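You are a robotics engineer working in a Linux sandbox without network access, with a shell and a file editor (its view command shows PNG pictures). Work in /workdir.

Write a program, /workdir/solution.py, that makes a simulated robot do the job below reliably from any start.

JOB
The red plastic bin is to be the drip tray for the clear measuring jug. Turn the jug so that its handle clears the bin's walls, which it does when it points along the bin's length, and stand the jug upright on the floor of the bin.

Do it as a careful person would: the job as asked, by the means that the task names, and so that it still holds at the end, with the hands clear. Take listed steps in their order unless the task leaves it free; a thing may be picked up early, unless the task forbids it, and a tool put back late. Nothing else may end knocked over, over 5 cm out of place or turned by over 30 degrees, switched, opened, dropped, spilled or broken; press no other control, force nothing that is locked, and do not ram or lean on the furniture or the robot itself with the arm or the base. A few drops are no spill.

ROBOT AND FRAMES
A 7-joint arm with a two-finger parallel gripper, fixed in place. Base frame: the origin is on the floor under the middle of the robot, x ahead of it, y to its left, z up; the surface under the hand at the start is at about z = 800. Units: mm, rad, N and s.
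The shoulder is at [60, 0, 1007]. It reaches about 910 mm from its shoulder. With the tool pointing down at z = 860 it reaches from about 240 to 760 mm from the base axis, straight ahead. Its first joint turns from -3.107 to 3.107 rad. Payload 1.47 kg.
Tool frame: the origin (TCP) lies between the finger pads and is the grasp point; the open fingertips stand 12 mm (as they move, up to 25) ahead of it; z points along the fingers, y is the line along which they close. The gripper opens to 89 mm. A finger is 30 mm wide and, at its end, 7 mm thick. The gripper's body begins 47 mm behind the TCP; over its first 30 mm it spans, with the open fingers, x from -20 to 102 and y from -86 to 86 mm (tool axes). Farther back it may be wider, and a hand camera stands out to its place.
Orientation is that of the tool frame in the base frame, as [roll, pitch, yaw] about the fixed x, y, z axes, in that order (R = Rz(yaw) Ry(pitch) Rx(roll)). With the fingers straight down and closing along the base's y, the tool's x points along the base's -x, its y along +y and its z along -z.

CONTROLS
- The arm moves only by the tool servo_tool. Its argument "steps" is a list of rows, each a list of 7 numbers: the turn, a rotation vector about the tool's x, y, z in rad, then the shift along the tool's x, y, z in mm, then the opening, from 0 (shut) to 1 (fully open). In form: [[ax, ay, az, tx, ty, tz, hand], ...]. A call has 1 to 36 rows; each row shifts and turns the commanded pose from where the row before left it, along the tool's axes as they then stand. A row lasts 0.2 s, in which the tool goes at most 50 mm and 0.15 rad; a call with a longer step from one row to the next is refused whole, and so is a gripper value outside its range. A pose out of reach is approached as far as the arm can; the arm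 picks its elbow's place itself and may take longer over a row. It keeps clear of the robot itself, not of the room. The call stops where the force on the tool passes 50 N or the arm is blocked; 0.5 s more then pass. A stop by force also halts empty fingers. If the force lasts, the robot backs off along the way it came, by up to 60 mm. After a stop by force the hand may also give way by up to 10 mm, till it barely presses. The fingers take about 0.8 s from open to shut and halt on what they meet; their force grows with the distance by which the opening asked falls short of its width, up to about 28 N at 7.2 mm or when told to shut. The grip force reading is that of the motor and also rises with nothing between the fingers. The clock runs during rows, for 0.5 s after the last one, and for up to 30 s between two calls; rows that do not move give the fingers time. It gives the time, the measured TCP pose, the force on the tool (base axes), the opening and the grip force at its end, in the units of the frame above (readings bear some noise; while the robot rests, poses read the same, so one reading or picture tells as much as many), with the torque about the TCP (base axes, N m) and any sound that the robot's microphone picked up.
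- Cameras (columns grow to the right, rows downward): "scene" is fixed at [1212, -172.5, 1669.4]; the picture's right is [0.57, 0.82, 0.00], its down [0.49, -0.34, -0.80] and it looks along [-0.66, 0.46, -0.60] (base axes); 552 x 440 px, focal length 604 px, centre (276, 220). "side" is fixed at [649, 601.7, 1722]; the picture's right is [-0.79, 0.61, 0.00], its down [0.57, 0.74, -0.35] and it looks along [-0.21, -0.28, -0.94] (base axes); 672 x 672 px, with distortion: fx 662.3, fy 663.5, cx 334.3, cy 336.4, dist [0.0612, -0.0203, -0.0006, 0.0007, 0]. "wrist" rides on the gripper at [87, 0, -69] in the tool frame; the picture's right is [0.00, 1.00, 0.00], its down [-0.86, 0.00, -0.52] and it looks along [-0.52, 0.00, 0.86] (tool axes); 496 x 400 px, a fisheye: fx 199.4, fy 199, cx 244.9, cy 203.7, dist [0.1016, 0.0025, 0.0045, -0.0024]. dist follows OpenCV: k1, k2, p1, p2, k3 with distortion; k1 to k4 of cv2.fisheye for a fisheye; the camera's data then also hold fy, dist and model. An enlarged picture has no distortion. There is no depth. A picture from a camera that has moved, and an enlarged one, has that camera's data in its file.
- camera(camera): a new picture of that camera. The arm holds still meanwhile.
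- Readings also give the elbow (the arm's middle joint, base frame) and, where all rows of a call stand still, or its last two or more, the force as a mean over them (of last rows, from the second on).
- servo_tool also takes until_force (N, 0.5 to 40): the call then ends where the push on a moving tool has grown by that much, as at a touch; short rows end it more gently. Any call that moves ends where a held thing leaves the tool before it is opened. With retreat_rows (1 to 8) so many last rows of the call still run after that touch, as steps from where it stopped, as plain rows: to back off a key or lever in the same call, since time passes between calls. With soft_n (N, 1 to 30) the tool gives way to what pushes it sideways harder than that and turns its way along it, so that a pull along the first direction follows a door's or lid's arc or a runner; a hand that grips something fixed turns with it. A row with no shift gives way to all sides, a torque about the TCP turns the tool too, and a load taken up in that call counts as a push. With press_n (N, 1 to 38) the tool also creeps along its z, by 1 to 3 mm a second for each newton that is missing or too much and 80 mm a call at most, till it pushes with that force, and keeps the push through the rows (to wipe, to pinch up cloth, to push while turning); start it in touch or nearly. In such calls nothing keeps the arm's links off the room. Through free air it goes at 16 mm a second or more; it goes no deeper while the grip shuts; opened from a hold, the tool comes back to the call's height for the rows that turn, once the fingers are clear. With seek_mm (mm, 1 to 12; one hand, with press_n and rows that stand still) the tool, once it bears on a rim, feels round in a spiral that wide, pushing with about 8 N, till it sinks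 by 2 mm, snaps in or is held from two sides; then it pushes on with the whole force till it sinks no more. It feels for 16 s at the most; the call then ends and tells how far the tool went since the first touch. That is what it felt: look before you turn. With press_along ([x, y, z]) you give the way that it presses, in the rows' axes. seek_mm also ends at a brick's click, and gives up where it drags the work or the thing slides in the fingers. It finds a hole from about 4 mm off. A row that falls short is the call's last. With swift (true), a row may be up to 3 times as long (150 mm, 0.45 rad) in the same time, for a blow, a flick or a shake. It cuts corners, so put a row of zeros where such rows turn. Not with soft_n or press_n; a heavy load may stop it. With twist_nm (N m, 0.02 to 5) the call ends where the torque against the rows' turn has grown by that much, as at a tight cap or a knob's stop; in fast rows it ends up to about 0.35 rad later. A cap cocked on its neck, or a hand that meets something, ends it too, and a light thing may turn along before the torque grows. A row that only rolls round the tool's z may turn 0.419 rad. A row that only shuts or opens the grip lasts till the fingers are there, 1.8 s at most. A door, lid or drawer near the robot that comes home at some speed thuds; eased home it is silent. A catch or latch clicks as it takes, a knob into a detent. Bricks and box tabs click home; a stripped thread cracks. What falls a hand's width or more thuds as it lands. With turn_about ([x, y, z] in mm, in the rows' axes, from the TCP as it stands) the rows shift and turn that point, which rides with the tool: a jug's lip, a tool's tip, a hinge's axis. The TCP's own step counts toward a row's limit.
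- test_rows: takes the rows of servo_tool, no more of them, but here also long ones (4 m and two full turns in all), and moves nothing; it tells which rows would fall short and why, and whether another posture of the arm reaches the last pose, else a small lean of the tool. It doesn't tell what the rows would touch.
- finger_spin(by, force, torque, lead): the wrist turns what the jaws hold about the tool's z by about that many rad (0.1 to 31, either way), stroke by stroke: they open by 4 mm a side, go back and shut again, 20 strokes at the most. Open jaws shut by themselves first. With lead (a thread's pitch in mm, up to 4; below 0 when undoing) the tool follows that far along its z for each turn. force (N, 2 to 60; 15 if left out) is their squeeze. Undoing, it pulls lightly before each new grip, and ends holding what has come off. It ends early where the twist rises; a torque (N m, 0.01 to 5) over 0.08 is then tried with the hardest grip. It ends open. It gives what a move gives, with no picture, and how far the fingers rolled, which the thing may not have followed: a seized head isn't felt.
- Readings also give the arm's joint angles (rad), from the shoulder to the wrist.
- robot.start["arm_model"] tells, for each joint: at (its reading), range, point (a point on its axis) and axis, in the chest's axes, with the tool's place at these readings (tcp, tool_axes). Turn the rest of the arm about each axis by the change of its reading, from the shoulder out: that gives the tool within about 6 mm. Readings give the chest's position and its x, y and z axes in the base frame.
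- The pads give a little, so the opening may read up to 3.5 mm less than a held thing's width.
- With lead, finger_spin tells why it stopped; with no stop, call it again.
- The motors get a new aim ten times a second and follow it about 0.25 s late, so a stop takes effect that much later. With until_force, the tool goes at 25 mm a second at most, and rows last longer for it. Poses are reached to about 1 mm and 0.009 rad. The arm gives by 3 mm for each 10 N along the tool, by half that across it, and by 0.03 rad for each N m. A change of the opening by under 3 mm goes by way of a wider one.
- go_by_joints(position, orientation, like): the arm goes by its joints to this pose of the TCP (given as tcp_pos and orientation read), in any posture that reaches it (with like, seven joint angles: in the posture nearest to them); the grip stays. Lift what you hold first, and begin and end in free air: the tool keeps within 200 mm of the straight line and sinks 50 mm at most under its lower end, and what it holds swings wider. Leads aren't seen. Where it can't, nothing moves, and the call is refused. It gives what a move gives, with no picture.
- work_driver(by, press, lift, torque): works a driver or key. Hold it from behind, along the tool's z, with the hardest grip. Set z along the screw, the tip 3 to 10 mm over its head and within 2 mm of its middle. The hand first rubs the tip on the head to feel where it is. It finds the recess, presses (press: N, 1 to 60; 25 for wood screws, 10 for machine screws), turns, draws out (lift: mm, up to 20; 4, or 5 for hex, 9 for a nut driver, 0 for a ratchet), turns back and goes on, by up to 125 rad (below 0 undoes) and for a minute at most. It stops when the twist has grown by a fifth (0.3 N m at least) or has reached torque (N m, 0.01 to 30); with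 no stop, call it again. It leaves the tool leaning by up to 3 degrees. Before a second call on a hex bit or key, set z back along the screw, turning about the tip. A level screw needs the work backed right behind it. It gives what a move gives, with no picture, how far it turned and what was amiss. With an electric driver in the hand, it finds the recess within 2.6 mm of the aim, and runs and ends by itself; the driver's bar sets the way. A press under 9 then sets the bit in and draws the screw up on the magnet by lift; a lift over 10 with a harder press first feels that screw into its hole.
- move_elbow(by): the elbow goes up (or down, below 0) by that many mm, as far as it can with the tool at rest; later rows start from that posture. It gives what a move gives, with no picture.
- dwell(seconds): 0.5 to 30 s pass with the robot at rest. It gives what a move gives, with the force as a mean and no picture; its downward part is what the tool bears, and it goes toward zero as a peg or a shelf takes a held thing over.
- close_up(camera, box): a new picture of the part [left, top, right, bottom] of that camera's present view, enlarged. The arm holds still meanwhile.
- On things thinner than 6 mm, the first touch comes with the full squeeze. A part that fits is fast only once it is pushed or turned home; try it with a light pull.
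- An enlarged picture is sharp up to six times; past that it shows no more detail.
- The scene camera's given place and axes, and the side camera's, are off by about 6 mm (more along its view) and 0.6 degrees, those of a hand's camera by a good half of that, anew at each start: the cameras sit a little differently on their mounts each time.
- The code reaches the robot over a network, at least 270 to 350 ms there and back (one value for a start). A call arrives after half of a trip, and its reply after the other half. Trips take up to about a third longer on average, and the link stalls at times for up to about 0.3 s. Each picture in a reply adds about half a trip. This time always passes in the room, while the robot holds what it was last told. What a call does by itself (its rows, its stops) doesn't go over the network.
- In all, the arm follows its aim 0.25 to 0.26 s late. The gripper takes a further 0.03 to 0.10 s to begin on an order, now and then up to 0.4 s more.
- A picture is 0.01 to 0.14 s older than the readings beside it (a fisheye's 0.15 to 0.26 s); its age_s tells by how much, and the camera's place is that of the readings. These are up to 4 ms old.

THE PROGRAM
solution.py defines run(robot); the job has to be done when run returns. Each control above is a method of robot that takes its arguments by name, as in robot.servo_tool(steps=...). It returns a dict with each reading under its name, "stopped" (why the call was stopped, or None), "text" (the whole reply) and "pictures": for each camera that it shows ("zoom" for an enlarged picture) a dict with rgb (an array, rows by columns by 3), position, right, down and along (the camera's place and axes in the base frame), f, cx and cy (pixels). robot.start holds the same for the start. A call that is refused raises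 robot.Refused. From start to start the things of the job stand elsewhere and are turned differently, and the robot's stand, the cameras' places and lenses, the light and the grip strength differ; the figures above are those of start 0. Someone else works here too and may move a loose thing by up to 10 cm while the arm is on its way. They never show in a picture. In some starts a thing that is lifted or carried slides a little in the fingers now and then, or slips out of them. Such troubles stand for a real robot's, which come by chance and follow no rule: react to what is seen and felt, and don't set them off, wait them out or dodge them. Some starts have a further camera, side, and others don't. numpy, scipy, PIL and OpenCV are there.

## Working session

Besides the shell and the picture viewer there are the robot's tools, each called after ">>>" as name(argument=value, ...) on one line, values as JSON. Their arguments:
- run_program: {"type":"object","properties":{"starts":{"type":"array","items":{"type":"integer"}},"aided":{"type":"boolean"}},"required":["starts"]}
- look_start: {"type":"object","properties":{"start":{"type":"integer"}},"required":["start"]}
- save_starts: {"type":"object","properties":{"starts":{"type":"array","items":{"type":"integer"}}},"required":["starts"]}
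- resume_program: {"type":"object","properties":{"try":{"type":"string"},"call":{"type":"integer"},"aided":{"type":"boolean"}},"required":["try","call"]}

Start 0 reads:
time_s: 0.0
tcp_pos: [348.8, 136.8, 1102.7]
orientation: [3.142, 0.0, -3.141]
contact_force: [0.8, 0.1, 0.6]
wrist_torque: [-0.03, 0.03, 0.02]
gripper_width: 88.9
finger_force: 0.1
joint angles: [1.096, -0.609, -0.449, 2.131, -0.251, 1.571, -2.421]
elbow: [22.3, -124.7, 1274.7]
chest position: [-0.0, -0.1, 1007.0]
chest axes: [[1.0, 0.0, 0.0], [0.0, 1.0, 0.0], [0.0, 0.0, 1.0]]
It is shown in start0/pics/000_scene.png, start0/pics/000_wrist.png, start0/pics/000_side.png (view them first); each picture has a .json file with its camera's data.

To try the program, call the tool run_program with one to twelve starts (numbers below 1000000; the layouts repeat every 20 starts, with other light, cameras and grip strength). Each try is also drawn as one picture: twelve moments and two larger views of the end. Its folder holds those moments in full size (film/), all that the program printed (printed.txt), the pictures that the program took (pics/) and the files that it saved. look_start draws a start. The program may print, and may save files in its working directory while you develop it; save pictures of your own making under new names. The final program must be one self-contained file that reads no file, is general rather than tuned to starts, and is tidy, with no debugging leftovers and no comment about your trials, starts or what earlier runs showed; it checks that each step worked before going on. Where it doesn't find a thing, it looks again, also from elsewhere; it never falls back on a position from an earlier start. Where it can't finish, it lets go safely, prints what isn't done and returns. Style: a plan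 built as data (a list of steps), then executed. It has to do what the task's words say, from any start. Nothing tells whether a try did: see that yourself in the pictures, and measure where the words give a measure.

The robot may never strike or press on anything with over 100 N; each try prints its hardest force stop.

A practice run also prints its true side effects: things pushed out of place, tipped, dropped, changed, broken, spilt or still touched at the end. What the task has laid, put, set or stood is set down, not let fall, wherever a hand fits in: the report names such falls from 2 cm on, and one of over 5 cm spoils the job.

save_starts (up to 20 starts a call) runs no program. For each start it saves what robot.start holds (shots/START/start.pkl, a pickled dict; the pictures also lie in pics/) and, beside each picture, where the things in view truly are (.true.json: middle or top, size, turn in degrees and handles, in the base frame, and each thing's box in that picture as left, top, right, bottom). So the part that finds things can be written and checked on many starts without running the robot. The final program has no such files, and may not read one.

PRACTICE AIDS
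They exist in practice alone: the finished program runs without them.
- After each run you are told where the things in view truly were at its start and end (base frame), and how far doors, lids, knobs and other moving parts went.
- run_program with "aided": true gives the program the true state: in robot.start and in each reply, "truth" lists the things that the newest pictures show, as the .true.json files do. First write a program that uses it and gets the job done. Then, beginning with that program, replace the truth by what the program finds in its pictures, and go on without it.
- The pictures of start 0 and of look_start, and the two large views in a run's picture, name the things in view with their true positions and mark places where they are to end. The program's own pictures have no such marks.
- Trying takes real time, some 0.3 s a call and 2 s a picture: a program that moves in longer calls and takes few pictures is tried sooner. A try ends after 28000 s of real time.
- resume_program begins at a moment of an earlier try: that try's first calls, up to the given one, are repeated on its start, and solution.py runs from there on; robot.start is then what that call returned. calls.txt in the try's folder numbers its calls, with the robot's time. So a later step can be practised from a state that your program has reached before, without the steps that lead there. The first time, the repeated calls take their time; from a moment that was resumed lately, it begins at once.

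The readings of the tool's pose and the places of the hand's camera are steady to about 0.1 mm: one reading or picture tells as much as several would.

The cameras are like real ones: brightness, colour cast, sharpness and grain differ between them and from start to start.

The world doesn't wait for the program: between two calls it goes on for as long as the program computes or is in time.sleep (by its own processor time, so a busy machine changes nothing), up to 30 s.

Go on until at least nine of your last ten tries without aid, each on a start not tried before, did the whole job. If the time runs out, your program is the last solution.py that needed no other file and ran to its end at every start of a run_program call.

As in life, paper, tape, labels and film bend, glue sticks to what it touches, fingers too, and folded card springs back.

```bash
cd /workdir; ls -laR . | head -50; cat start0/pics/*.json; nproc; python3 -c "import cv2, scipy, numpy; print(cv2.__version__, scipy.__version__, numpy.__version__)"; pip list 2>/dev/null
```

```text
.:
total 16
drwxr-xr-x  4 agent agent 4096 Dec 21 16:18 .
drwxr-xr-x 22 root  root  4096 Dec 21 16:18 ..
drwxr-xr-x  2 agent agent 4096 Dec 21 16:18 pics
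drwxr-xr-x  3 agent agent 4096 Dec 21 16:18 start0

./pics:
total 8
drwxr-xr-x 2 agent agent 4096 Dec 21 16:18 .
drwxr-xr-x 4 agent agent 4096 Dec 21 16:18 ..

./start0:
total 12
drwxr-xr-x 3 agent agent 4096 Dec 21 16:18 .
drwxr-xr-x 4 agent agent 4096 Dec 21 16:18 ..
drwxr-xr-x 2 agent agent 4096 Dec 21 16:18 pics

./start0/pics:
total 1084
drwxr-xr-x 2 agent agent   4096 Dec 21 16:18 .
drwxr-xr-x 3 agent agent   4096 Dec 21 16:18 ..
-rw-r--r-- 1 agent agent    195 Jan  1  1970 000_scene.json
-rw-r--r-- 1 agent agent 334000 Jan  1  1970 000_scene.png
-rw-r--r-- 1 agent agent    275 Jan  1  1970 000_side.json
-rw-r--r-- 1 agent agent 514183 Jan  1  1970 000_side.png
-rw-r--r-- 1 agent agent    271 Jan  1  1970 000_wrist.json
-rw-r--r-- 1 agent agent 234508 Jan  1  1970 000_wrist.png
{"position": [1212.0, -172.5, 1669.4], "right": [0.5707, 0.8212, 0.0], "down": [0.4887, -0.3396, -0.8037], "along": [-0.66, 0.4586, -0.5951], "f": 604.4, "cx": 276.0, "cy": 220.0, "age_s": 0.053}{"position": [649.0, 601.7, 1722.0], "right": [-0.7934, 0.6087, 0.0], "down": [0.5704, 0.7436, -0.3488], "along": [-0.2123, -0.2767, -0.9372], "f": 662.3, "cx": 334.3, "cy": 336.4, "fy": 663.5, "dist": [0.0612, -0.0203, -0.0006, 0.0007, 0], "model": "radial", "age_s": 0.022}{"position": [261.4, 136.8, 1172.0], "right": [0.0013, 1.0, -0.0019], "down": [0.8562, -0.0001, 0.5166], "along": [0.5166, -0.0022, -0.8562], "f": 199.4, "cx": 244.9, "cy": 203.7, "fy": 199.0, "dist": [0.1016, 0.0025, 0.0045, -0.0024], "model": "fisheye", "age_s": 0.196}2
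4.12.0 1.16.1 2.3.5
```

View /workdir/start0/pics/000_scene.png

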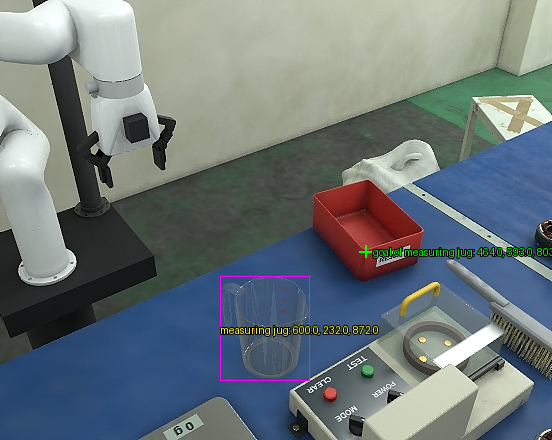

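View /workdir/start0/pics/000_wrist.png

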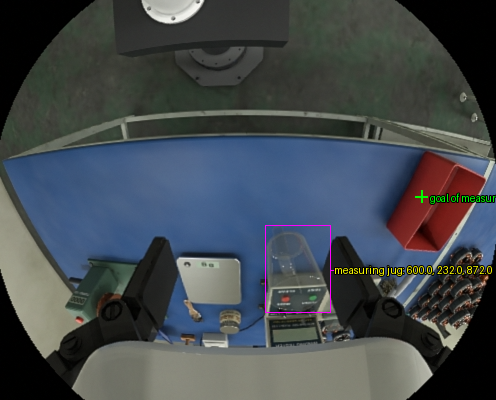

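View /workdir/start0/pics/000_side.png

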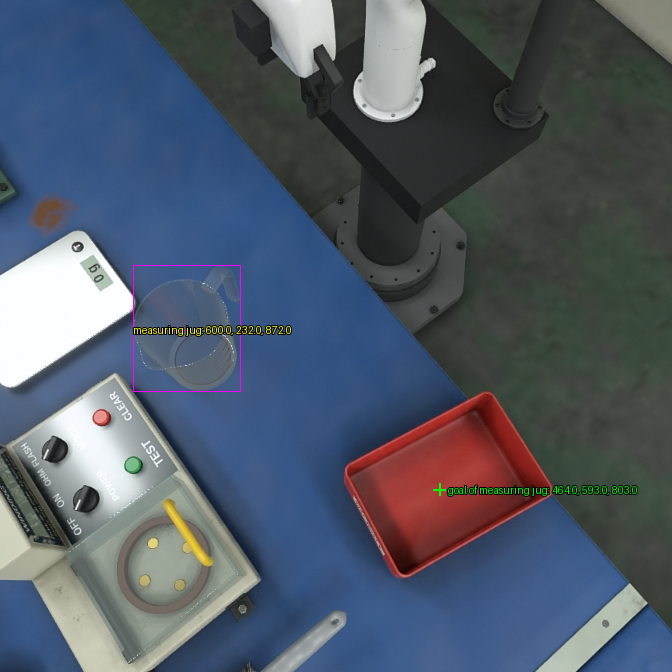

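>>> save_starts(starts=[0,1,2,3,4,5,6,7,8,9,10,11,12,13,14,15,16,17,18,19])

```text
shots/0: start.pkl, pics/000_scene.true.json, pics/000_wrist.true.json, pics/000_side.true.json
shots/1: start.pkl, pics/000_scene.true.json, pics/000_wrist.true.json, pics/000_side.true.json
shots/2: start.pkl, pics/000_scene.true.json, pics/000_wrist.true.json, pics/000_side.true.json
shots/3: start.pkl, pics/000_scene.true.json, pics/000_wrist.true.json, pics/000_side.true.json
shots/4: start.pkl, pics/000_scene.true.json, pics/000_wrist.true.json, pics/000_side.true.json
shots/5: start.pkl, pics/000_scene.true.json, pics/000_wrist.true.json, pics/000_side.true.json
shots/6: start.pkl, pics/000_scene.true.json, pics/000_wrist.true.json, pics/000_side.true.json
shots/7: start.pkl, pics/000_scene.true.json, pics/000_wrist.true.json, pics/000_side.true.json
shots/8: start.pkl, pics/000_scene.true.json, pics/000_wrist.true.json, pics/000_side.true.json
shots/9: start.pkl, pics/000_scene.true.json, pics/000_wrist.true.json, pics/000_side.true.json
shots/10: start.pkl, pics/000_scene.true.json, pics/000_wrist.true.json, pics/000_side.true.json
shots/11: start.pkl, pics/000_scene.true.json, pics/000_wrist.true.json, pics/000_side.true.json
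shots/12: start.pkl, pics/000_scene.true.json, pics/000_wrist.true.json, pics/000_side.true.json
shots/13: start.pkl, pics/000_scene.true.json, pics/000_wrist.true.json, pics/000_side.true.json
shots/14: start.pkl, pics/000_scene.true.json, pics/000_wrist.true.json, pics/000_side.true.json
shots/15: start.pkl, pics/000_scene.true.json, pics/000_wrist.true.json, pics/000_side.true.json
shots/16: start.pkl, pics/000_scene.true.json, pics/000_wrist.true.json, pics/000_side.true.json
shots/17: start.pkl, pics/000_scene.true.json, pics/000_wrist.true.json, pics/000_side.true.json
shots/18: start.pkl, pics/000_scene.true.json, pics/000_wrist.true.json, pics/000_side.true.json
shots/19: start.pkl, pics/000_scene.true.json, pics/000_wrist.true.json, pics/000_side.true.json
```

```bash
cd /workdir; ls -R shots/0 shots/1; for f in shots/0/pics/*.true.json; do echo $f; cat $f; echo; done; python3 -c "
import pickle
s=pickle.load(open('shots/0/start.pkl','rb'))
for k,v in s.items():
    if k=='pictures':
        for c,p in v.items(): print(c,{a:(b if a!='rgb' else b.shape) for a,b in p.items()})
    else: print(k,v)
"
```

```text
shots/0:
pics
start.pkl

shots/0/pics:
000_scene.json
000_scene.png
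000_scene.true.json
000_side.json
000_side.png
000_side.true.json
000_wrist.json
000_wrist.png
000_wrist.true.json

shots/1:
pics
start.pkl

shots/1/pics:
000_scene.json
000_scene.png
000_scene.true.json
000_side.json
000_side.png
000_side.true.json
000_wrist.json
000_wrist.png
000_wrist.true.json
shots/0/pics/000_scene.true.json
{"time_s": 0.0, "things": [{"name": "measuring jug", "centre": [600.0, 232.0, 872.0], "size": [173.0, 120.0, 145.0], "yaw": -157.0, "tilt": 0, "foot_top_z": [800.0, 945.0], "handles": [[525.0, 201.0, 880.0]], "box": [220, 276, 309, 380]}, {"name": "reject bin", "top": [464.0, 593.0, 803.0], "size": [134.0, 200.0], "yaw": 80.0}]}
shots/0/pics/000_side.true.json
{"time_s": 0.0, "things": [{"name": "measuring jug", "centre": [600.0, 232.0, 872.0], "size": [173.0, 120.0, 145.0], "yaw": -157.0, "tilt": 0, "foot_top_z": [800.0, 945.0], "handles": [[525.0, 201.0, 880.0]], "box": [133, 265, 240, 391]}, {"name": "reject bin", "top": [464.0, 593.0, 803.0], "size": [134.0, 200.0], "yaw": 80.0}]}
shots/0/pics/000_wrist.true.json
{"time_s": 0.0, "things": [{"name": "measuring jug", "centre": [600.0, 232.0, 872.0], "size": [173.0, 120.0, 145.0], "yaw": -157.0, "tilt": 0, "foot_top_z": [800.0, 945.0], "handles": [[525.0, 201.0, 880.0]], "box": [265, 225, 330, 312]}, {"name": "reject bin", "top": [464.0, 593.0, 803.0], "size": [134.0, 200.0], "yaw": 80.0}]}
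stopped None
text time_s: 0.0
tcp_pos: [348.8, 136.8, 1102.7]
orientation: [3.142, 0.0, -3.141]
contact_force: [0.8, 0.1, 0.6]
wrist_torque: [-0.03, 0.03, 0.02]
gripper_width: 88.9
finger_force: 0.1
joint angles: [1.096, -0.609, -0.449, 2.131, -0.251, 1.571, -2.421]
elbow: [22.3, -124.7, 1274.7]
chest position: [-0.0, -0.1, 1007.0]
chest axes: [[1.0, 0.0, 0.0], [0.0, 1.0, 0.0], [0.0, 0.0, 1.0]]
time_s 0.0
tcp_pos [348.8, 136.8, 1102.7]
orientation [3.142, 0.0, -3.141]
contact_force [0.8, 0.1, 0.6]
wrist_torque [-0.03, 0.03, 0.02]
gripper_width 88.9
finger_force 0.1
joint angles [1.096, -0.609, -0.449, 2.131, -0.251, 1.571, -2.421]
elbow [22.3, -124.7, 1274.7]
chest position [-0.0, -0.1, 1007.0]
chest axes [[1.0, 0.0, 0.0], [0.0, 1.0, 0.0], [0.0, 0.0, 1.0]]
scene {'position': array([1212. , -172.5, 1669.4]), 'right': array([0.5707, 0.8212, 0.    ]), 'down': array([ 0.4887, -0.3396, -0.8037]), 'along': array([-0.66  ,  0.4586, -0.5951]), 'f': 604.4, 'cx': 276.0, 'cy': 220.0, 'age_s': 0.053, 'rgb': (440, 552, 3)}
wrist {'position': array([ 261.4,  136.8, 1172. ]), 'right': array([ 0.0013,  1.    , -0.0019]), 'down': array([ 8.562e-01, -1.000e-04,  5.166e-01]), 'along': array([ 0.5166, -0.0022, -0.8562]), 'f': 199.4, 'cx': 244.9, 'cy': 203.7, 'fy': 199.0, 'dist': array([ 0.1016,  0.0025,  0.0045, -0.0024]), 'model': 'fisheye', 'age_s': 0.196, 'rgb': (400, 496, 3)}
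side {'position': array([ 649. ,  601.7, 1722. ]), 'right': array([-0.7934,  0.6087,  0.    ]), 'down': array([ 0.5704,  0.7436, -0.3488]), 'along': array([-0.2123, -0.2767, -0.9372]), 'f': 662.3, 'cx': 334.3, 'cy': 336.4, 'fy': 663.5, 'dist': array([ 0.0612, -0.0203, -0.0006,  0.0007,  0.    ]), 'model': 'radial', 'age_s': 0.022, 'rgb': (672, 672, 3)}
arm_model {'at': [1.09519, -0.60877, -0.44768, 2.1314, -0.25063, 1.57115, -2.42164], 'range': [[-3.05433, 3.05433], [-2.02458, 2.05949], [-3.05433, 3.05433], [-0.05236, 3.15905], [-3.05433, 3.05433], [-1.65806, 3.10669], [-3.05433, 3.05433]], 'point': [[60.0, 0.0, 0.0], [60.0, 0.0, 0.0], [-16.7, -149.0, 240.3], [21.3, -124.9, 267.4], [291.4, 86.5, 342.7], [291.4, 86.5, 342.7], [348.6, 136.5, 245.7]], 'axis': [[0.0, 0.0, 1.0], [-0.889, 0.4578, 0.0], [-0.2618, -0.5085, 0.8203], [-0.6388, 0.7284, 0.2476], [0.7519, 0.6593, 0.0005], [-0.6593, 0.7519, -0.0005], [0.0004, -0.0003, -1.0]], 'slides': [False, False, False, False, False, False, False], 'tcp': [348.7, 136.5, 95.9], 'tool_axes': [[-1.0, 0.0002, -0.0004], [0.0002, 1.0, -0.0003], [0.0004, -0.0003, -1.0]]}
```

```bash
cd /workdir; python3 -c "
import pickle,json,numpy as np,cv2
for i in range(20):
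    s=pickle.load(open(f'shots/{i}/start.pkl','rb'))
    print(i,s['tcp_pos'],s['orientation'],s['chest position'],s['joint angles'],[ (c,s[c]['position'].tolist(),s[c]['f'],s[c]['rgb'].shape) for c in ('scene','side','wrist') if c in s])
    seen={}
    for c in ('scene','side','wrist'):
        try:
            t=json.load(open(f'shots/{i}/pics/000_{c}.true.json'))
        except Exception as e: continue
        for th in t['things']:
            seen.setdefault(th['name'],[th,[]])[1].append(c)
    for k,v in seen.items(): print('    ',{a:b for a,b in v[0].items() if a!='box'},v[1])
for c in ('scene','side','wrist'):
  for h in range(2):
    ims=[]
    for i in range(h*10,h*10+10):
        s=pickle.load(open(f'shots/{i}/start.pkl','rb'))
        im=cv2.resize(s[c]['rgb'][...,::-1],(500,400),interpolation=cv2.INTER_AREA) if c in s else np.zeros((400,500,3),np.uint8)
        im=im.copy();cv2.putText(im,str(i),(5,25),0,1,(0,255,255),2);ims.append(im)
    ims+= [ims[0]*0]*2
    cv2.imwrite(f'/tmp/m_{c}{h}.png',np.vstack([np.hstack(ims[j*4:j*4+4]) for j in range(3)]))
"
```

```text
0 [348.8, 136.8, 1102.7] [3.142, 0.0, -3.141] [-0.0, -0.1, 1007.0] [1.096, -0.609, -0.449, 2.131, -0.251, 1.571, -2.421] []
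     {'name': 'measuring jug', 'centre': [600.0, 232.0, 872.0], 'size': [173.0, 120.0, 145.0], 'yaw': -157.0, 'tilt': 0, 'foot_top_z': [800.0, 945.0], 'handles': [[525.0, 201.0, 880.0]]} ['scene', 'side', 'wrist']
     {'name': 'reject bin', 'top': [464.0, 593.0, 803.0], 'size': [134.0, 200.0], 'yaw': 80.0} ['scene', 'side', 'wrist']
1 [431.1, -34.0, 1102.4] [-3.141, 0.0, -3.141] [0.2, -0.0, 1007.0] [-1.557, -0.838, 0.906, 1.951, 0.637, 1.749, 2.421] []
     {'name': 'measuring jug', 'centre': [451.0, -137.0, 872.0], 'size': [173.0, 120.0, 145.0], 'yaw': -91.0, 'tilt': 0, 'foot_top_z': [800.0, 945.0], 'handles': [[450.0, -217.0, 880.0]]} ['scene', 'side', 'wrist']
     {'name': 'reject bin', 'top': [427.0, 554.0, 803.0], 'size': [134.0, 200.0], 'yaw': -155.0} ['scene', 'side', 'wrist']
     {'name': 'bench scale tare button', 'centre': [664.0, -70.0, 819.0], 'handles': [[664.0, -70.0, 821.0]], 'moves': 'slides', 'axis': [0.0, 0.0, -1.0], 'now': -0.0, 'shut_open': [0.0, 2.0]} ['scene', 'side', 'wrist']
     {'name': 'bench scale', 'centre': [750.0, -15.0, 809.0], 'size': [170.0, 220.0, 18.0], 'yaw': -90.0, 'tilt': 0, 'foot_top_z': [800.0, 818.0]} ['scene', 'side', 'wrist']
2 [409.2, 96.2, 1134.0] [3.141, 0.0, -3.141] [0.1, -0.1, 1006.8] [1.255, -0.531, -0.693, 1.909, -0.33, 1.651, -2.534] []
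     {'name': 'measuring jug', 'centre': [486.0, 11.0, 872.0], 'size': [173.0, 120.0, 145.0], 'yaw': -157.0, 'tilt': 0, 'foot_top_z': [800.0, 945.0], 'handles': [[412.0, -20.0, 880.0]]} ['scene', 'side', 'wrist']
     {'name': 'reject bin', 'top': [508.0, 347.0, 803.0], 'size': [134.0, 200.0], 'yaw': -7.0} ['scene', 'scene', 'side', 'side', 'wrist', 'wrist']
     {'name': 'bench scale tare button', 'centre': [664.0, -20.0, 819.0], 'handles': [[664.0, -20.0, 821.0]], 'moves': 'slides', 'axis': [0.0, 0.0, -1.0], 'now': -0.0, 'shut_open': [0.0, 2.0]} ['scene', 'side', 'wrist']
3 [462.8, -11.2, 1132.4] [3.142, 0.0, 3.139] [-0.0, -0.1, 1007.0] [1.716, -0.916, -0.965, 1.738, -0.766, 1.922, -2.466] []
     {'name': 'measuring jug', 'centre': [418.0, -16.0, 872.0], 'size': [173.0, 120.0, 145.0], 'yaw': -141.0, 'tilt': 0, 'foot_top_z': [800.0, 945.0], 'handles': [[356.0, -67.0, 880.0]]} ['scene', 'side', 'wrist']
     {'name': 'reject bin', 'top': [402.0, 316.0, 803.0], 'size': [134.0, 200.0], 'yaw': 90.0} ['scene', 'side', 'wrist']
     {'name': 'bench scale tare button', 'centre': [614.0, -20.0, 819.0], 'handles': [[614.0, -20.0, 821.0]], 'moves': 'slides', 'axis': [0.0, 0.0, -1.0], 'now': -0.0, 'shut_open': [0.0, 2.0]} ['scene', 'side', 'wrist']
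     {'name': 'coil former', 'centre': [700.0, -235.0, 930.0], 'moves': 'turns', 'axis': [0.0, -1.0, 0.0], 'pivot': [700.0, -320.0, 930.0], 'now': 0.0, 'shut_open': [0.0, 360.0]} ['scene', 'side', 'wrist']
     {'name': 'bench scale', 'centre': [700.0, 35.0, 809.0], 'size': [170.0, 220.0, 18.0], 'yaw': -90.0, 'tilt': 0, 'foot_top_z': [800.0, 818.0]} ['scene', 'side', 'wrist']
     {'name': 'counter reset button', 'centre': [700.0, -320.0, 980.0], 'moves': 'slides', 'axis': [0.0, 0.0, -1.0], 'now': -0.0, 'shut_open': [0.0, 4.0]} ['scene', 'side', 'wrist']
4 [358.2, 376.4, 1024.3] [-3.141, 0.0, 3.141] [-0.1, 0.0, 1007.1] [0.871, 0.007, 0.03, 1.869, 0.0, 1.267, -2.241] []
     {'name': 'measuring jug', 'centre': [453.0, 102.0, 872.0], 'size': [173.0, 120.0, 145.0], 'yaw': -59.0, 'tilt': 0, 'foot_top_z': [800.0, 945.0], 'handles': [[494.0, 33.0, 880.0]]} ['scene', 'side', 'wrist']
     {'name': 'reject bin', 'top': [508.0, 545.0, 803.0], 'size': [134.0, 200.0], 'yaw': -153.0} ['scene', 'scene', 'side', 'side', 'wrist', 'wrist']
     {'name': 'green test button', 'centre': [768.0, 327.0, 855.0], 'moves': 'slides', 'axis': [0.0, 0.0, -1.0], 'now': -0.0, 'shut_open': [0.0, 4.0]} ['scene', 'side', 'wrist']
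5 [368.5, 120.5, 1124.6] [3.14, 0.0, -3.14] [-0.2, -0.0, 1007.0] [1.145, -0.581, -0.524, 2.028, -0.278, 1.628, -2.464] []
     {'name': 'measuring jug', 'centre': [455.0, -98.0, 872.0], 'size': [173.0, 120.0, 145.0], 'yaw': 148.0, 'tilt': 0, 'foot_top_z': [800.0, 945.0], 'handles': [[386.0, -56.0, 880.0]]} ['scene', 'side', 'wrist']
     {'name': 'reject bin', 'top': [580.0, 312.0, 803.0], 'size': [134.0, 200.0], 'yaw': 154.0} ['scene', 'scene', 'side', 'side', 'wrist', 'wrist']
     {'name': 'bench scale tare button', 'centre': [664.0, -20.0, 819.0], 'handles': [[664.0, -20.0, 821.0]], 'moves': 'slides', 'axis': [0.0, 0.0, -1.0], 'now': -0.0, 'shut_open': [0.0, 2.0]} ['scene', 'side', 'wrist']
6 [414.0, 247.1, 1064.7] [3.141, 0.0, -3.141] [0.0, -0.0, 1007.0] [0.665, -0.162, -0.051, 1.936, -0.009, 1.368, -2.525] []
     {'name': 'measuring jug', 'centre': [537.0, -147.0, 872.0], 'size': [173.0, 120.0, 145.0], 'yaw': 49.0, 'tilt': 0, 'foot_top_z': [800.0, 945.0], 'handles': [[589.0, -86.0, 880.0]]} ['scene', 'side', 'wrist']
     {'name': 'reject bin', 'top': [624.0, 261.0, 803.0], 'size': [134.0, 200.0], 'yaw': -132.0} ['scene', 'scene', 'side', 'side', 'wrist', 'wrist']
7 [451.4, 101.7, 1047.5] [-3.141, 0.0, 3.142] [-0.1, -0.1, 1006.8] [0.974, -0.321, -0.62, 2.07, -0.188, 1.34, -2.719] []
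     {'name': 'measuring jug', 'centre': [404.0, 88.0, 872.0], 'size': [173.0, 120.0, 145.0], 'yaw': -105.0, 'tilt': 0, 'foot_top_z': [800.0, 945.0], 'handles': [[384.0, 10.0, 880.0]]} ['scene', 'side', 'wrist']
     {'name': 'reject bin', 'top': [426.0, 344.0, 803.0], 'size': [134.0, 200.0], 'yaw': -16.0} ['scene', 'scene', 'side', 'side', 'wrist', 'wrist']
     {'name': 'bench scale tare button', 'centre': [614.0, -70.0, 819.0], 'handles': [[614.0, -70.0, 821.0]], 'moves': 'slides', 'axis': [0.0, 0.0, -1.0], 'now': -0.0, 'shut_open': [0.0, 2.0]} ['scene', 'side', 'wrist']
     {'name': 'red clear button', 'centre': [718.0, 197.0, 855.0], 'moves': 'slides', 'axis': [0.0, 0.0, -1.0], 'now': -0.0, 'shut_open': [0.0, 4.0]} ['scene', 'side', 'wrist']
     {'name': 'bench scale', 'centre': [700.0, -15.0, 809.0], 'size': [170.0, 220.0, 18.0], 'yaw': -90.0, 'tilt': 0, 'foot_top_z': [800.0, 818.0]} ['scene', 'side', 'wrist']
     {'name': 'green test button', 'centre': [718.0, 277.0, 855.0], 'moves': 'slides', 'axis': [0.0, 0.0, -1.0], 'now': -0.0, 'shut_open': [0.0, 4.0]} ['scene', 'side', 'wrist']
     {'name': 'tester mode dial', 'centre': [788.0, 197.0, 859.0], 'handles': [[788.0, 197.0, 864.0]], 'moves': 'turns', 'axis': [0.0, 0.0, -1.0], 'pivot': [788.0, 197.0, 850.0], 'now': -35.0, 'shut_open': [-35.0, 35.0]} ['scene', 'side', 'wrist']
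     {'name': 'tester power dial', 'centre': [788.0, 277.0, 859.0], 'handles': [[788.0, 277.0, 864.0]], 'moves': 'turns', 'axis': [0.0, 0.0, -1.0], 'pivot': [788.0, 277.0, 850.0], 'now': -35.0, 'shut_open': [-35.0, 35.0]} ['scene', 'side', 'wrist']
8 [375.9, 379.3, 1109.9] [3.141, 0.0, -3.142] [-0.1, 0.0, 1007.1] [0.867, 0.066, 0.01, 1.553, 0.0, 1.522, -2.265] []
     {'name': 'measuring jug', 'centre': [481.0, 128.0, 872.0], 'size': [173.0, 120.0, 145.0], 'yaw': 161.0, 'tilt': 0, 'foot_top_z': [800.0, 945.0], 'handles': [[405.0, 155.0, 880.0]]} ['scene', 'side', 'wrist']
     {'name': 'reject bin', 'top': [610.0, 362.0, 803.0], 'size': [134.0, 200.0], 'yaw': 167.0} ['scene', 'scene', 'side', 'side', 'wrist', 'wrist']
9 [383.3, -79.8, 1085.2] [-3.141, 0.0, 3.142] [-0.1, 0.1, 1007.0] [-0.609, -0.513, 0.272, 2.162, 0.133, 1.478, 2.759] []
     {'name': 'measuring jug', 'centre': [526.0, -146.0, 872.0], 'size': [173.0, 120.0, 145.0], 'yaw': -71.0, 'tilt': 0, 'foot_top_z': [800.0, 945.0], 'handles': [[551.0, -222.0, 880.0]]} ['scene', 'side', 'wrist']
     {'name': 'reject bin', 'top': [616.0, 411.0, 803.0], 'size': [134.0, 200.0], 'yaw': 167.0} ['scene', 'side', 'wrist']
     {'name': 'bench scale tare button', 'centre': [664.0, -70.0, 819.0], 'handles': [[664.0, -70.0, 821.0]], 'moves': 'slides', 'axis': [0.0, 0.0, -1.0], 'now': -0.0, 'shut_open': [0.0, 2.0]} ['scene', 'side', 'wrist']
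     {'name': 'coil former', 'centre': [750.0, -285.0, 930.0], 'moves': 'turns', 'axis': [0.0, -1.0, 0.0], 'pivot': [750.0, -370.0, 930.0], 'now': 0.0, 'shut_open': [0.0, 360.0]} ['scene', 'side', 'wrist']
10 [530.9, -55.9, 1032.3] [3.141, 0.0, -3.141] [-0.0, 0.0, 1007.1] [-1.932, -0.836, 1.302, 1.81, 0.798, 1.604, 2.423] []
     {'name': 'measuring jug', 'centre': [508.0, 94.0, 872.0], 'size': [173.0, 120.0, 145.0], 'yaw': 171.0, 'tilt': 0, 'foot_top_z': [800.0, 945.0], 'handles': [[428.0, 107.0, 880.0]]} ['scene', 'side', 'wrist']
     {'name': 'reject bin', 'top': [433.0, 311.0, 803.0], 'size': [134.0, 200.0], 'yaw': -17.0} ['scene', 'scene', 'side', 'side', 'wrist', 'wrist']
     {'name': 'bench scale tare button', 'centre': [664.0, -120.0, 819.0], 'handles': [[664.0, -120.0, 821.0]], 'moves': 'slides', 'axis': [0.0, 0.0, -1.0], 'now': -0.0, 'shut_open': [0.0, 2.0]} ['scene', 'side', 'wrist']
     {'name': 'bench scale', 'centre': [750.0, -65.0, 809.0], 'size': [170.0, 220.0, 18.0], 'yaw': -90.0, 'tilt': 0, 'foot_top_z': [800.0, 818.0]} ['scene', 'side', 'wrist']
     {'name': 'red clear button', 'centre': [768.0, 147.0, 855.0], 'moves': 'slides', 'axis': [0.0, 0.0, -1.0], 'now': -0.0, 'shut_open': [0.0, 4.0]} ['scene', 'side', 'wrist']
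     {'name': 'coil former', 'centre': [750.0, -335.0, 930.0], 'moves': 'turns', 'axis': [0.0, -1.0, 0.0], 'pivot': [750.0, -420.0, 930.0], 'now': 0.0, 'shut_open': [0.0, 360.0]} ['scene', 'side', 'wrist']
     {'name': 'tester mode dial', 'centre': [838.0, 147.0, 859.0], 'handles': [[838.0, 147.0, 864.0]], 'moves': 'turns', 'axis': [0.0, 0.0, -1.0], 'pivot': [838.0, 147.0, 850.0], 'now': -35.0, 'shut_open': [-35.0, 35.0]} ['scene', 'side', 'wrist']
     {'name': 'green test button', 'centre': [768.0, 227.0, 855.0], 'moves': 'slides', 'axis': [0.0, 0.0, -1.0], 'now': -0.0, 'shut_open': [0.0, 4.0]} ['scene', 'side', 'wrist']
     {'name': 'counter reset button', 'centre': [750.0, -420.0, 980.0], 'moves': 'slides', 'axis': [0.0, 0.0, -1.0], 'now': -0.0, 'shut_open': [0.0, 4.0]} ['scene', 'side', 'wrist']
11 [372.7, 25.0, 1115.7] [-3.141, 0.0, 3.142] [0.1, -0.1, 1007.0] [1.368, -0.904, -0.714, 2.063, -0.557, 1.803, -2.409] []
     {'name': 'measuring jug', 'centre': [426.0, 148.0, 872.0], 'size': [173.0, 120.0, 145.0], 'yaw': -179.0, 'tilt': 0, 'foot_top_z': [800.0, 945.0], 'handles': [[346.0, 147.0, 880.0]]} ['scene', 'side', 'wrist']
     {'name': 'reject bin', 'top': [446.0, 542.0, 803.0], 'size': [134.0, 200.0], 'yaw': -116.0} ['scene', 'side', 'wrist']
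     {'name': 'bench scale tare button', 'centre': [614.0, -20.0, 819.0], 'handles': [[614.0, -20.0, 821.0]], 'moves': 'slides', 'axis': [0.0, 0.0, -1.0], 'now': -0.0, 'shut_open': [0.0, 2.0]} ['scene', 'side', 'wrist']
     {'name': 'bench scale', 'centre': [700.0, 35.0, 809.0], 'size': [170.0, 220.0, 18.0], 'yaw': -90.0, 'tilt': 0, 'foot_top_z': [800.0, 818.0]} ['scene', 'side', 'wrist']
12 [352.9, 232.4, 1099.4] [3.141, 0.0, 3.141] [-0.1, -0.1, 1007.0] [0.819, -0.351, -0.119, 2.009, -0.04, 1.48, -2.431] []
     {'name': 'measuring jug', 'centre': [532.0, -66.0, 872.0], 'size': [173.0, 120.0, 145.0], 'yaw': 120.0, 'tilt': 0, 'foot_top_z': [800.0, 945.0], 'handles': [[491.0, 3.0, 880.0]]} ['scene', 'side', 'wrist']
     {'name': 'reject bin', 'top': [491.0, 262.0, 803.0], 'size': [134.0, 200.0], 'yaw': 136.0} ['scene', 'scene', 'side', 'side', 'wrist', 'wrist']
13 [232.8, 368.9, 1093.5] [-3.141, 0.0, -3.141] [-0.2, -0.1, 1007.2] [1.096, -0.237, 0.031, 1.927, 0.007, 1.452, -2.016] []
     {'name': 'measuring jug', 'centre': [502.0, -55.0, 872.0], 'size': [173.0, 120.0, 145.0], 'yaw': 97.0, 'tilt': 0, 'foot_top_z': [800.0, 945.0], 'handles': [[492.0, 24.0, 880.0]]} ['scene', 'side', 'wrist']
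     {'name': 'reject bin', 'top': [467.0, 542.0, 803.0], 'size': [134.0, 200.0], 'yaw': -47.0} ['scene', 'scene', 'side', 'side', 'wrist', 'wrist']
14 [361.5, 289.2, 1131.9] [3.141, 0.0, -3.141] [0.2, -0.2, 1007.0] [0.717, -0.183, 0.042, 1.765, 0.007, 1.56, -2.384] []
     {'name': 'measuring jug', 'centre': [404.0, -52.0, 872.0], 'size': [173.0, 120.0, 145.0], 'yaw': 103.0, 'tilt': 0, 'foot_top_z': [800.0, 945.0], 'handles': [[386.0, 27.0, 880.0]]} ['scene', 'side', 'wrist']
     {'name': 'reject bin', 'top': [488.0, 215.0, 803.0], 'size': [134.0, 200.0], 'yaw': -3.0} ['scene', 'scene', 'side', 'side', 'wrist', 'wrist']
15 [272.4, 419.8, 1095.5] [-3.142, 0.0, 3.142] [0.2, 0.2, 1007.1] [1.093, -0.023, 0.009, 1.698, 0.0, 1.466, -2.039] []
     {'name': 'measuring jug', 'centre': [583.0, -74.0, 872.0], 'size': [173.0, 120.0, 145.0], 'yaw': -96.0, 'tilt': 0, 'foot_top_z': [800.0, 945.0], 'handles': [[575.0, -153.0, 880.0]]} ['scene', 'side', 'wrist']
     {'name': 'reject bin', 'top': [528.0, 436.0, 803.0], 'size': [134.0, 200.0], 'yaw': 136.0} ['scene', 'scene', 'side', 'side', 'wrist', 'wrist']
16 [449.8, -26.3, 1045.4] [3.142, 0.002, -3.141] [0.0, -0.1, 1007.1] [1.367, -0.805, -1.011, 2.075, -0.658, 1.571, -2.611] []
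     {'name': 'measuring jug', 'centre': [482.0, -21.0, 872.0], 'size': [173.0, 120.0, 145.0], 'yaw': -72.0, 'tilt': 0, 'foot_top_z': [800.0, 945.0], 'handles': [[507.0, -97.0, 880.0]]} ['scene', 'side', 'wrist']
     {'name': 'reject bin', 'top': [476.0, 475.0, 803.0], 'size': [134.0, 200.0], 'yaw': 29.0} ['scene', 'side', 'wrist']
     {'name': 'bench scale tare button', 'centre': [664.0, -120.0, 819.0], 'handles': [[664.0, -120.0, 821.0]], 'moves': 'slides', 'axis': [0.0, 0.0, -1.0], 'now': -0.0, 'shut_open': [0.0, 2.0]} ['scene', 'side', 'wrist']
     {'name': 'bench scale', 'centre': [750.0, -65.0, 809.0], 'size': [170.0, 220.0, 18.0], 'yaw': -90.0, 'tilt': 0, 'foot_top_z': [800.0, 818.0]} ['scene', 'side', 'wrist']
     {'name': 'red clear button', 'centre': [768.0, 147.0, 855.0], 'moves': 'slides', 'axis': [0.0, 0.0, -1.0], 'now': -0.0, 'shut_open': [0.0, 4.0]} ['scene', 'side', 'wrist']
     {'name': 'coil former', 'centre': [750.0, -335.0, 930.0], 'moves': 'turns', 'axis': [0.0, -1.0, 0.0], 'pivot': [750.0, -420.0, 930.0], 'now': 0.0, 'shut_open': [0.0, 360.0]} ['scene', 'side', 'wrist']
     {'name': 'green test button', 'centre': [768.0, 227.0, 855.0], 'moves': 'slides', 'axis': [0.0, 0.0, -1.0], 'now': -0.0, 'shut_open': [0.0, 4.0]} ['scene', 'side', 'wrist']
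17 [416.8, 201.1, 1063.9] [-3.141, 0.0, -3.141] [0.1, 0.1, 1007.2] [1.136, -0.281, -0.539, 2.009, -0.145, 1.379, -2.499] []
     {'name': 'measuring jug', 'centre': [491.0, -215.0, 872.0], 'size': [173.0, 120.0, 145.0], 'yaw': 122.0, 'tilt': 0, 'foot_top_z': [800.0, 945.0], 'handles': [[449.0, -147.0, 880.0]]} ['scene', 'side', 'wrist']
     {'name': 'reject bin', 'top': [607.0, 164.0, 803.0], 'size': [134.0, 200.0], 'yaw': 156.0} ['scene', 'scene', 'side', 'side', 'wrist', 'wrist']
     {'name': 'green test button', 'centre': [768.0, 227.0, 855.0], 'moves': 'slides', 'axis': [0.0, 0.0, -1.0], 'now': -0.0, 'shut_open': [0.0, 4.0]} ['scene', 'side', 'wrist']
     {'name': 'red clear button', 'centre': [768.0, 147.0, 855.0], 'moves': 'slides', 'axis': [0.0, 0.0, -1.0], 'now': -0.0, 'shut_open': [0.0, 4.0]} ['scene', 'side', 'wrist']
     {'name': 'tester guard lid', 'centre': [802.0, 355.0, 898.0], 'handles': [[748.0, 355.0, 950.0]], 'moves': 'turns', 'axis': [0.0, 1.0, 0.0], 'pivot': [880.0, 355.0, 862.0], 'now': -0.0, 'shut_open': [0.0, 92.0]} ['scene', 'side', 'wrist']
18 [417.1, 302.1, 1075.3] [3.141, 0.0, 3.142] [-0.1, -0.3, 1007.1] [0.696, -0.038, 0.005, 1.773, 0.0, 1.407, -2.438] []
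     {'name': 'measuring jug', 'centre': [499.0, -19.0, 872.0], 'size': [173.0, 120.0, 145.0], 'yaw': -118.0, 'tilt': 0, 'foot_top_z': [800.0, 945.0], 'handles': [[462.0, -90.0, 880.0]]} ['scene', 'side', 'wrist']
     {'name': 'reject bin', 'top': [529.0, 316.0, 803.0], 'size': [134.0, 200.0], 'yaw': -87.0} ['scene', 'scene', 'side', 'side', 'wrist', 'wrist']
     {'name': 'green test button', 'centre': [768.0, 277.0, 855.0], 'moves': 'slides', 'axis': [0.0, 0.0, -1.0], 'now': -0.0, 'shut_open': [0.0, 4.0]} ['scene', 'side', 'wrist']
     {'name': 'red clear button', 'centre': [768.0, 197.0, 855.0], 'moves': 'slides', 'axis': [0.0, 0.0, -1.0], 'now': -0.0, 'shut_open': [0.0, 4.0]} ['scene', 'side', 'wrist']
     {'name': 'tester guard lid', 'centre': [802.0, 405.0, 898.0], 'handles': [[748.0, 405.0, 950.0]], 'moves': 'turns', 'axis': [0.0, 1.0, 0.0], 'pivot': [880.0, 405.0, 862.0], 'now': -0.0, 'shut_open': [0.0, 92.0]} ['scene', 'side', 'wrist']
19 [296.4, 308.9, 1070.3] [-3.141, 0.0, 3.141] [0.2, 0.1, 1006.9] [0.897, -0.305, 0.017, 2.056, 0.005, 1.391, -2.229] []
     {'name': 'measuring jug', 'centre': [450.0, -66.0, 872.0], 'size': [173.0, 120.0, 145.0], 'yaw': 33.0, 'tilt': 0, 'foot_top_z': [800.0, 945.0], 'handles': [[517.0, -22.0, 880.0]]} ['scene', 'side', 'wrist']
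     {'name': 'reject bin', 'top': [440.0, 549.0, 803.0], 'size': [134.0, 200.0], 'yaw': -80.0} ['scene', 'scene', 'side', 'side', 'wrist', 'wrist']
```

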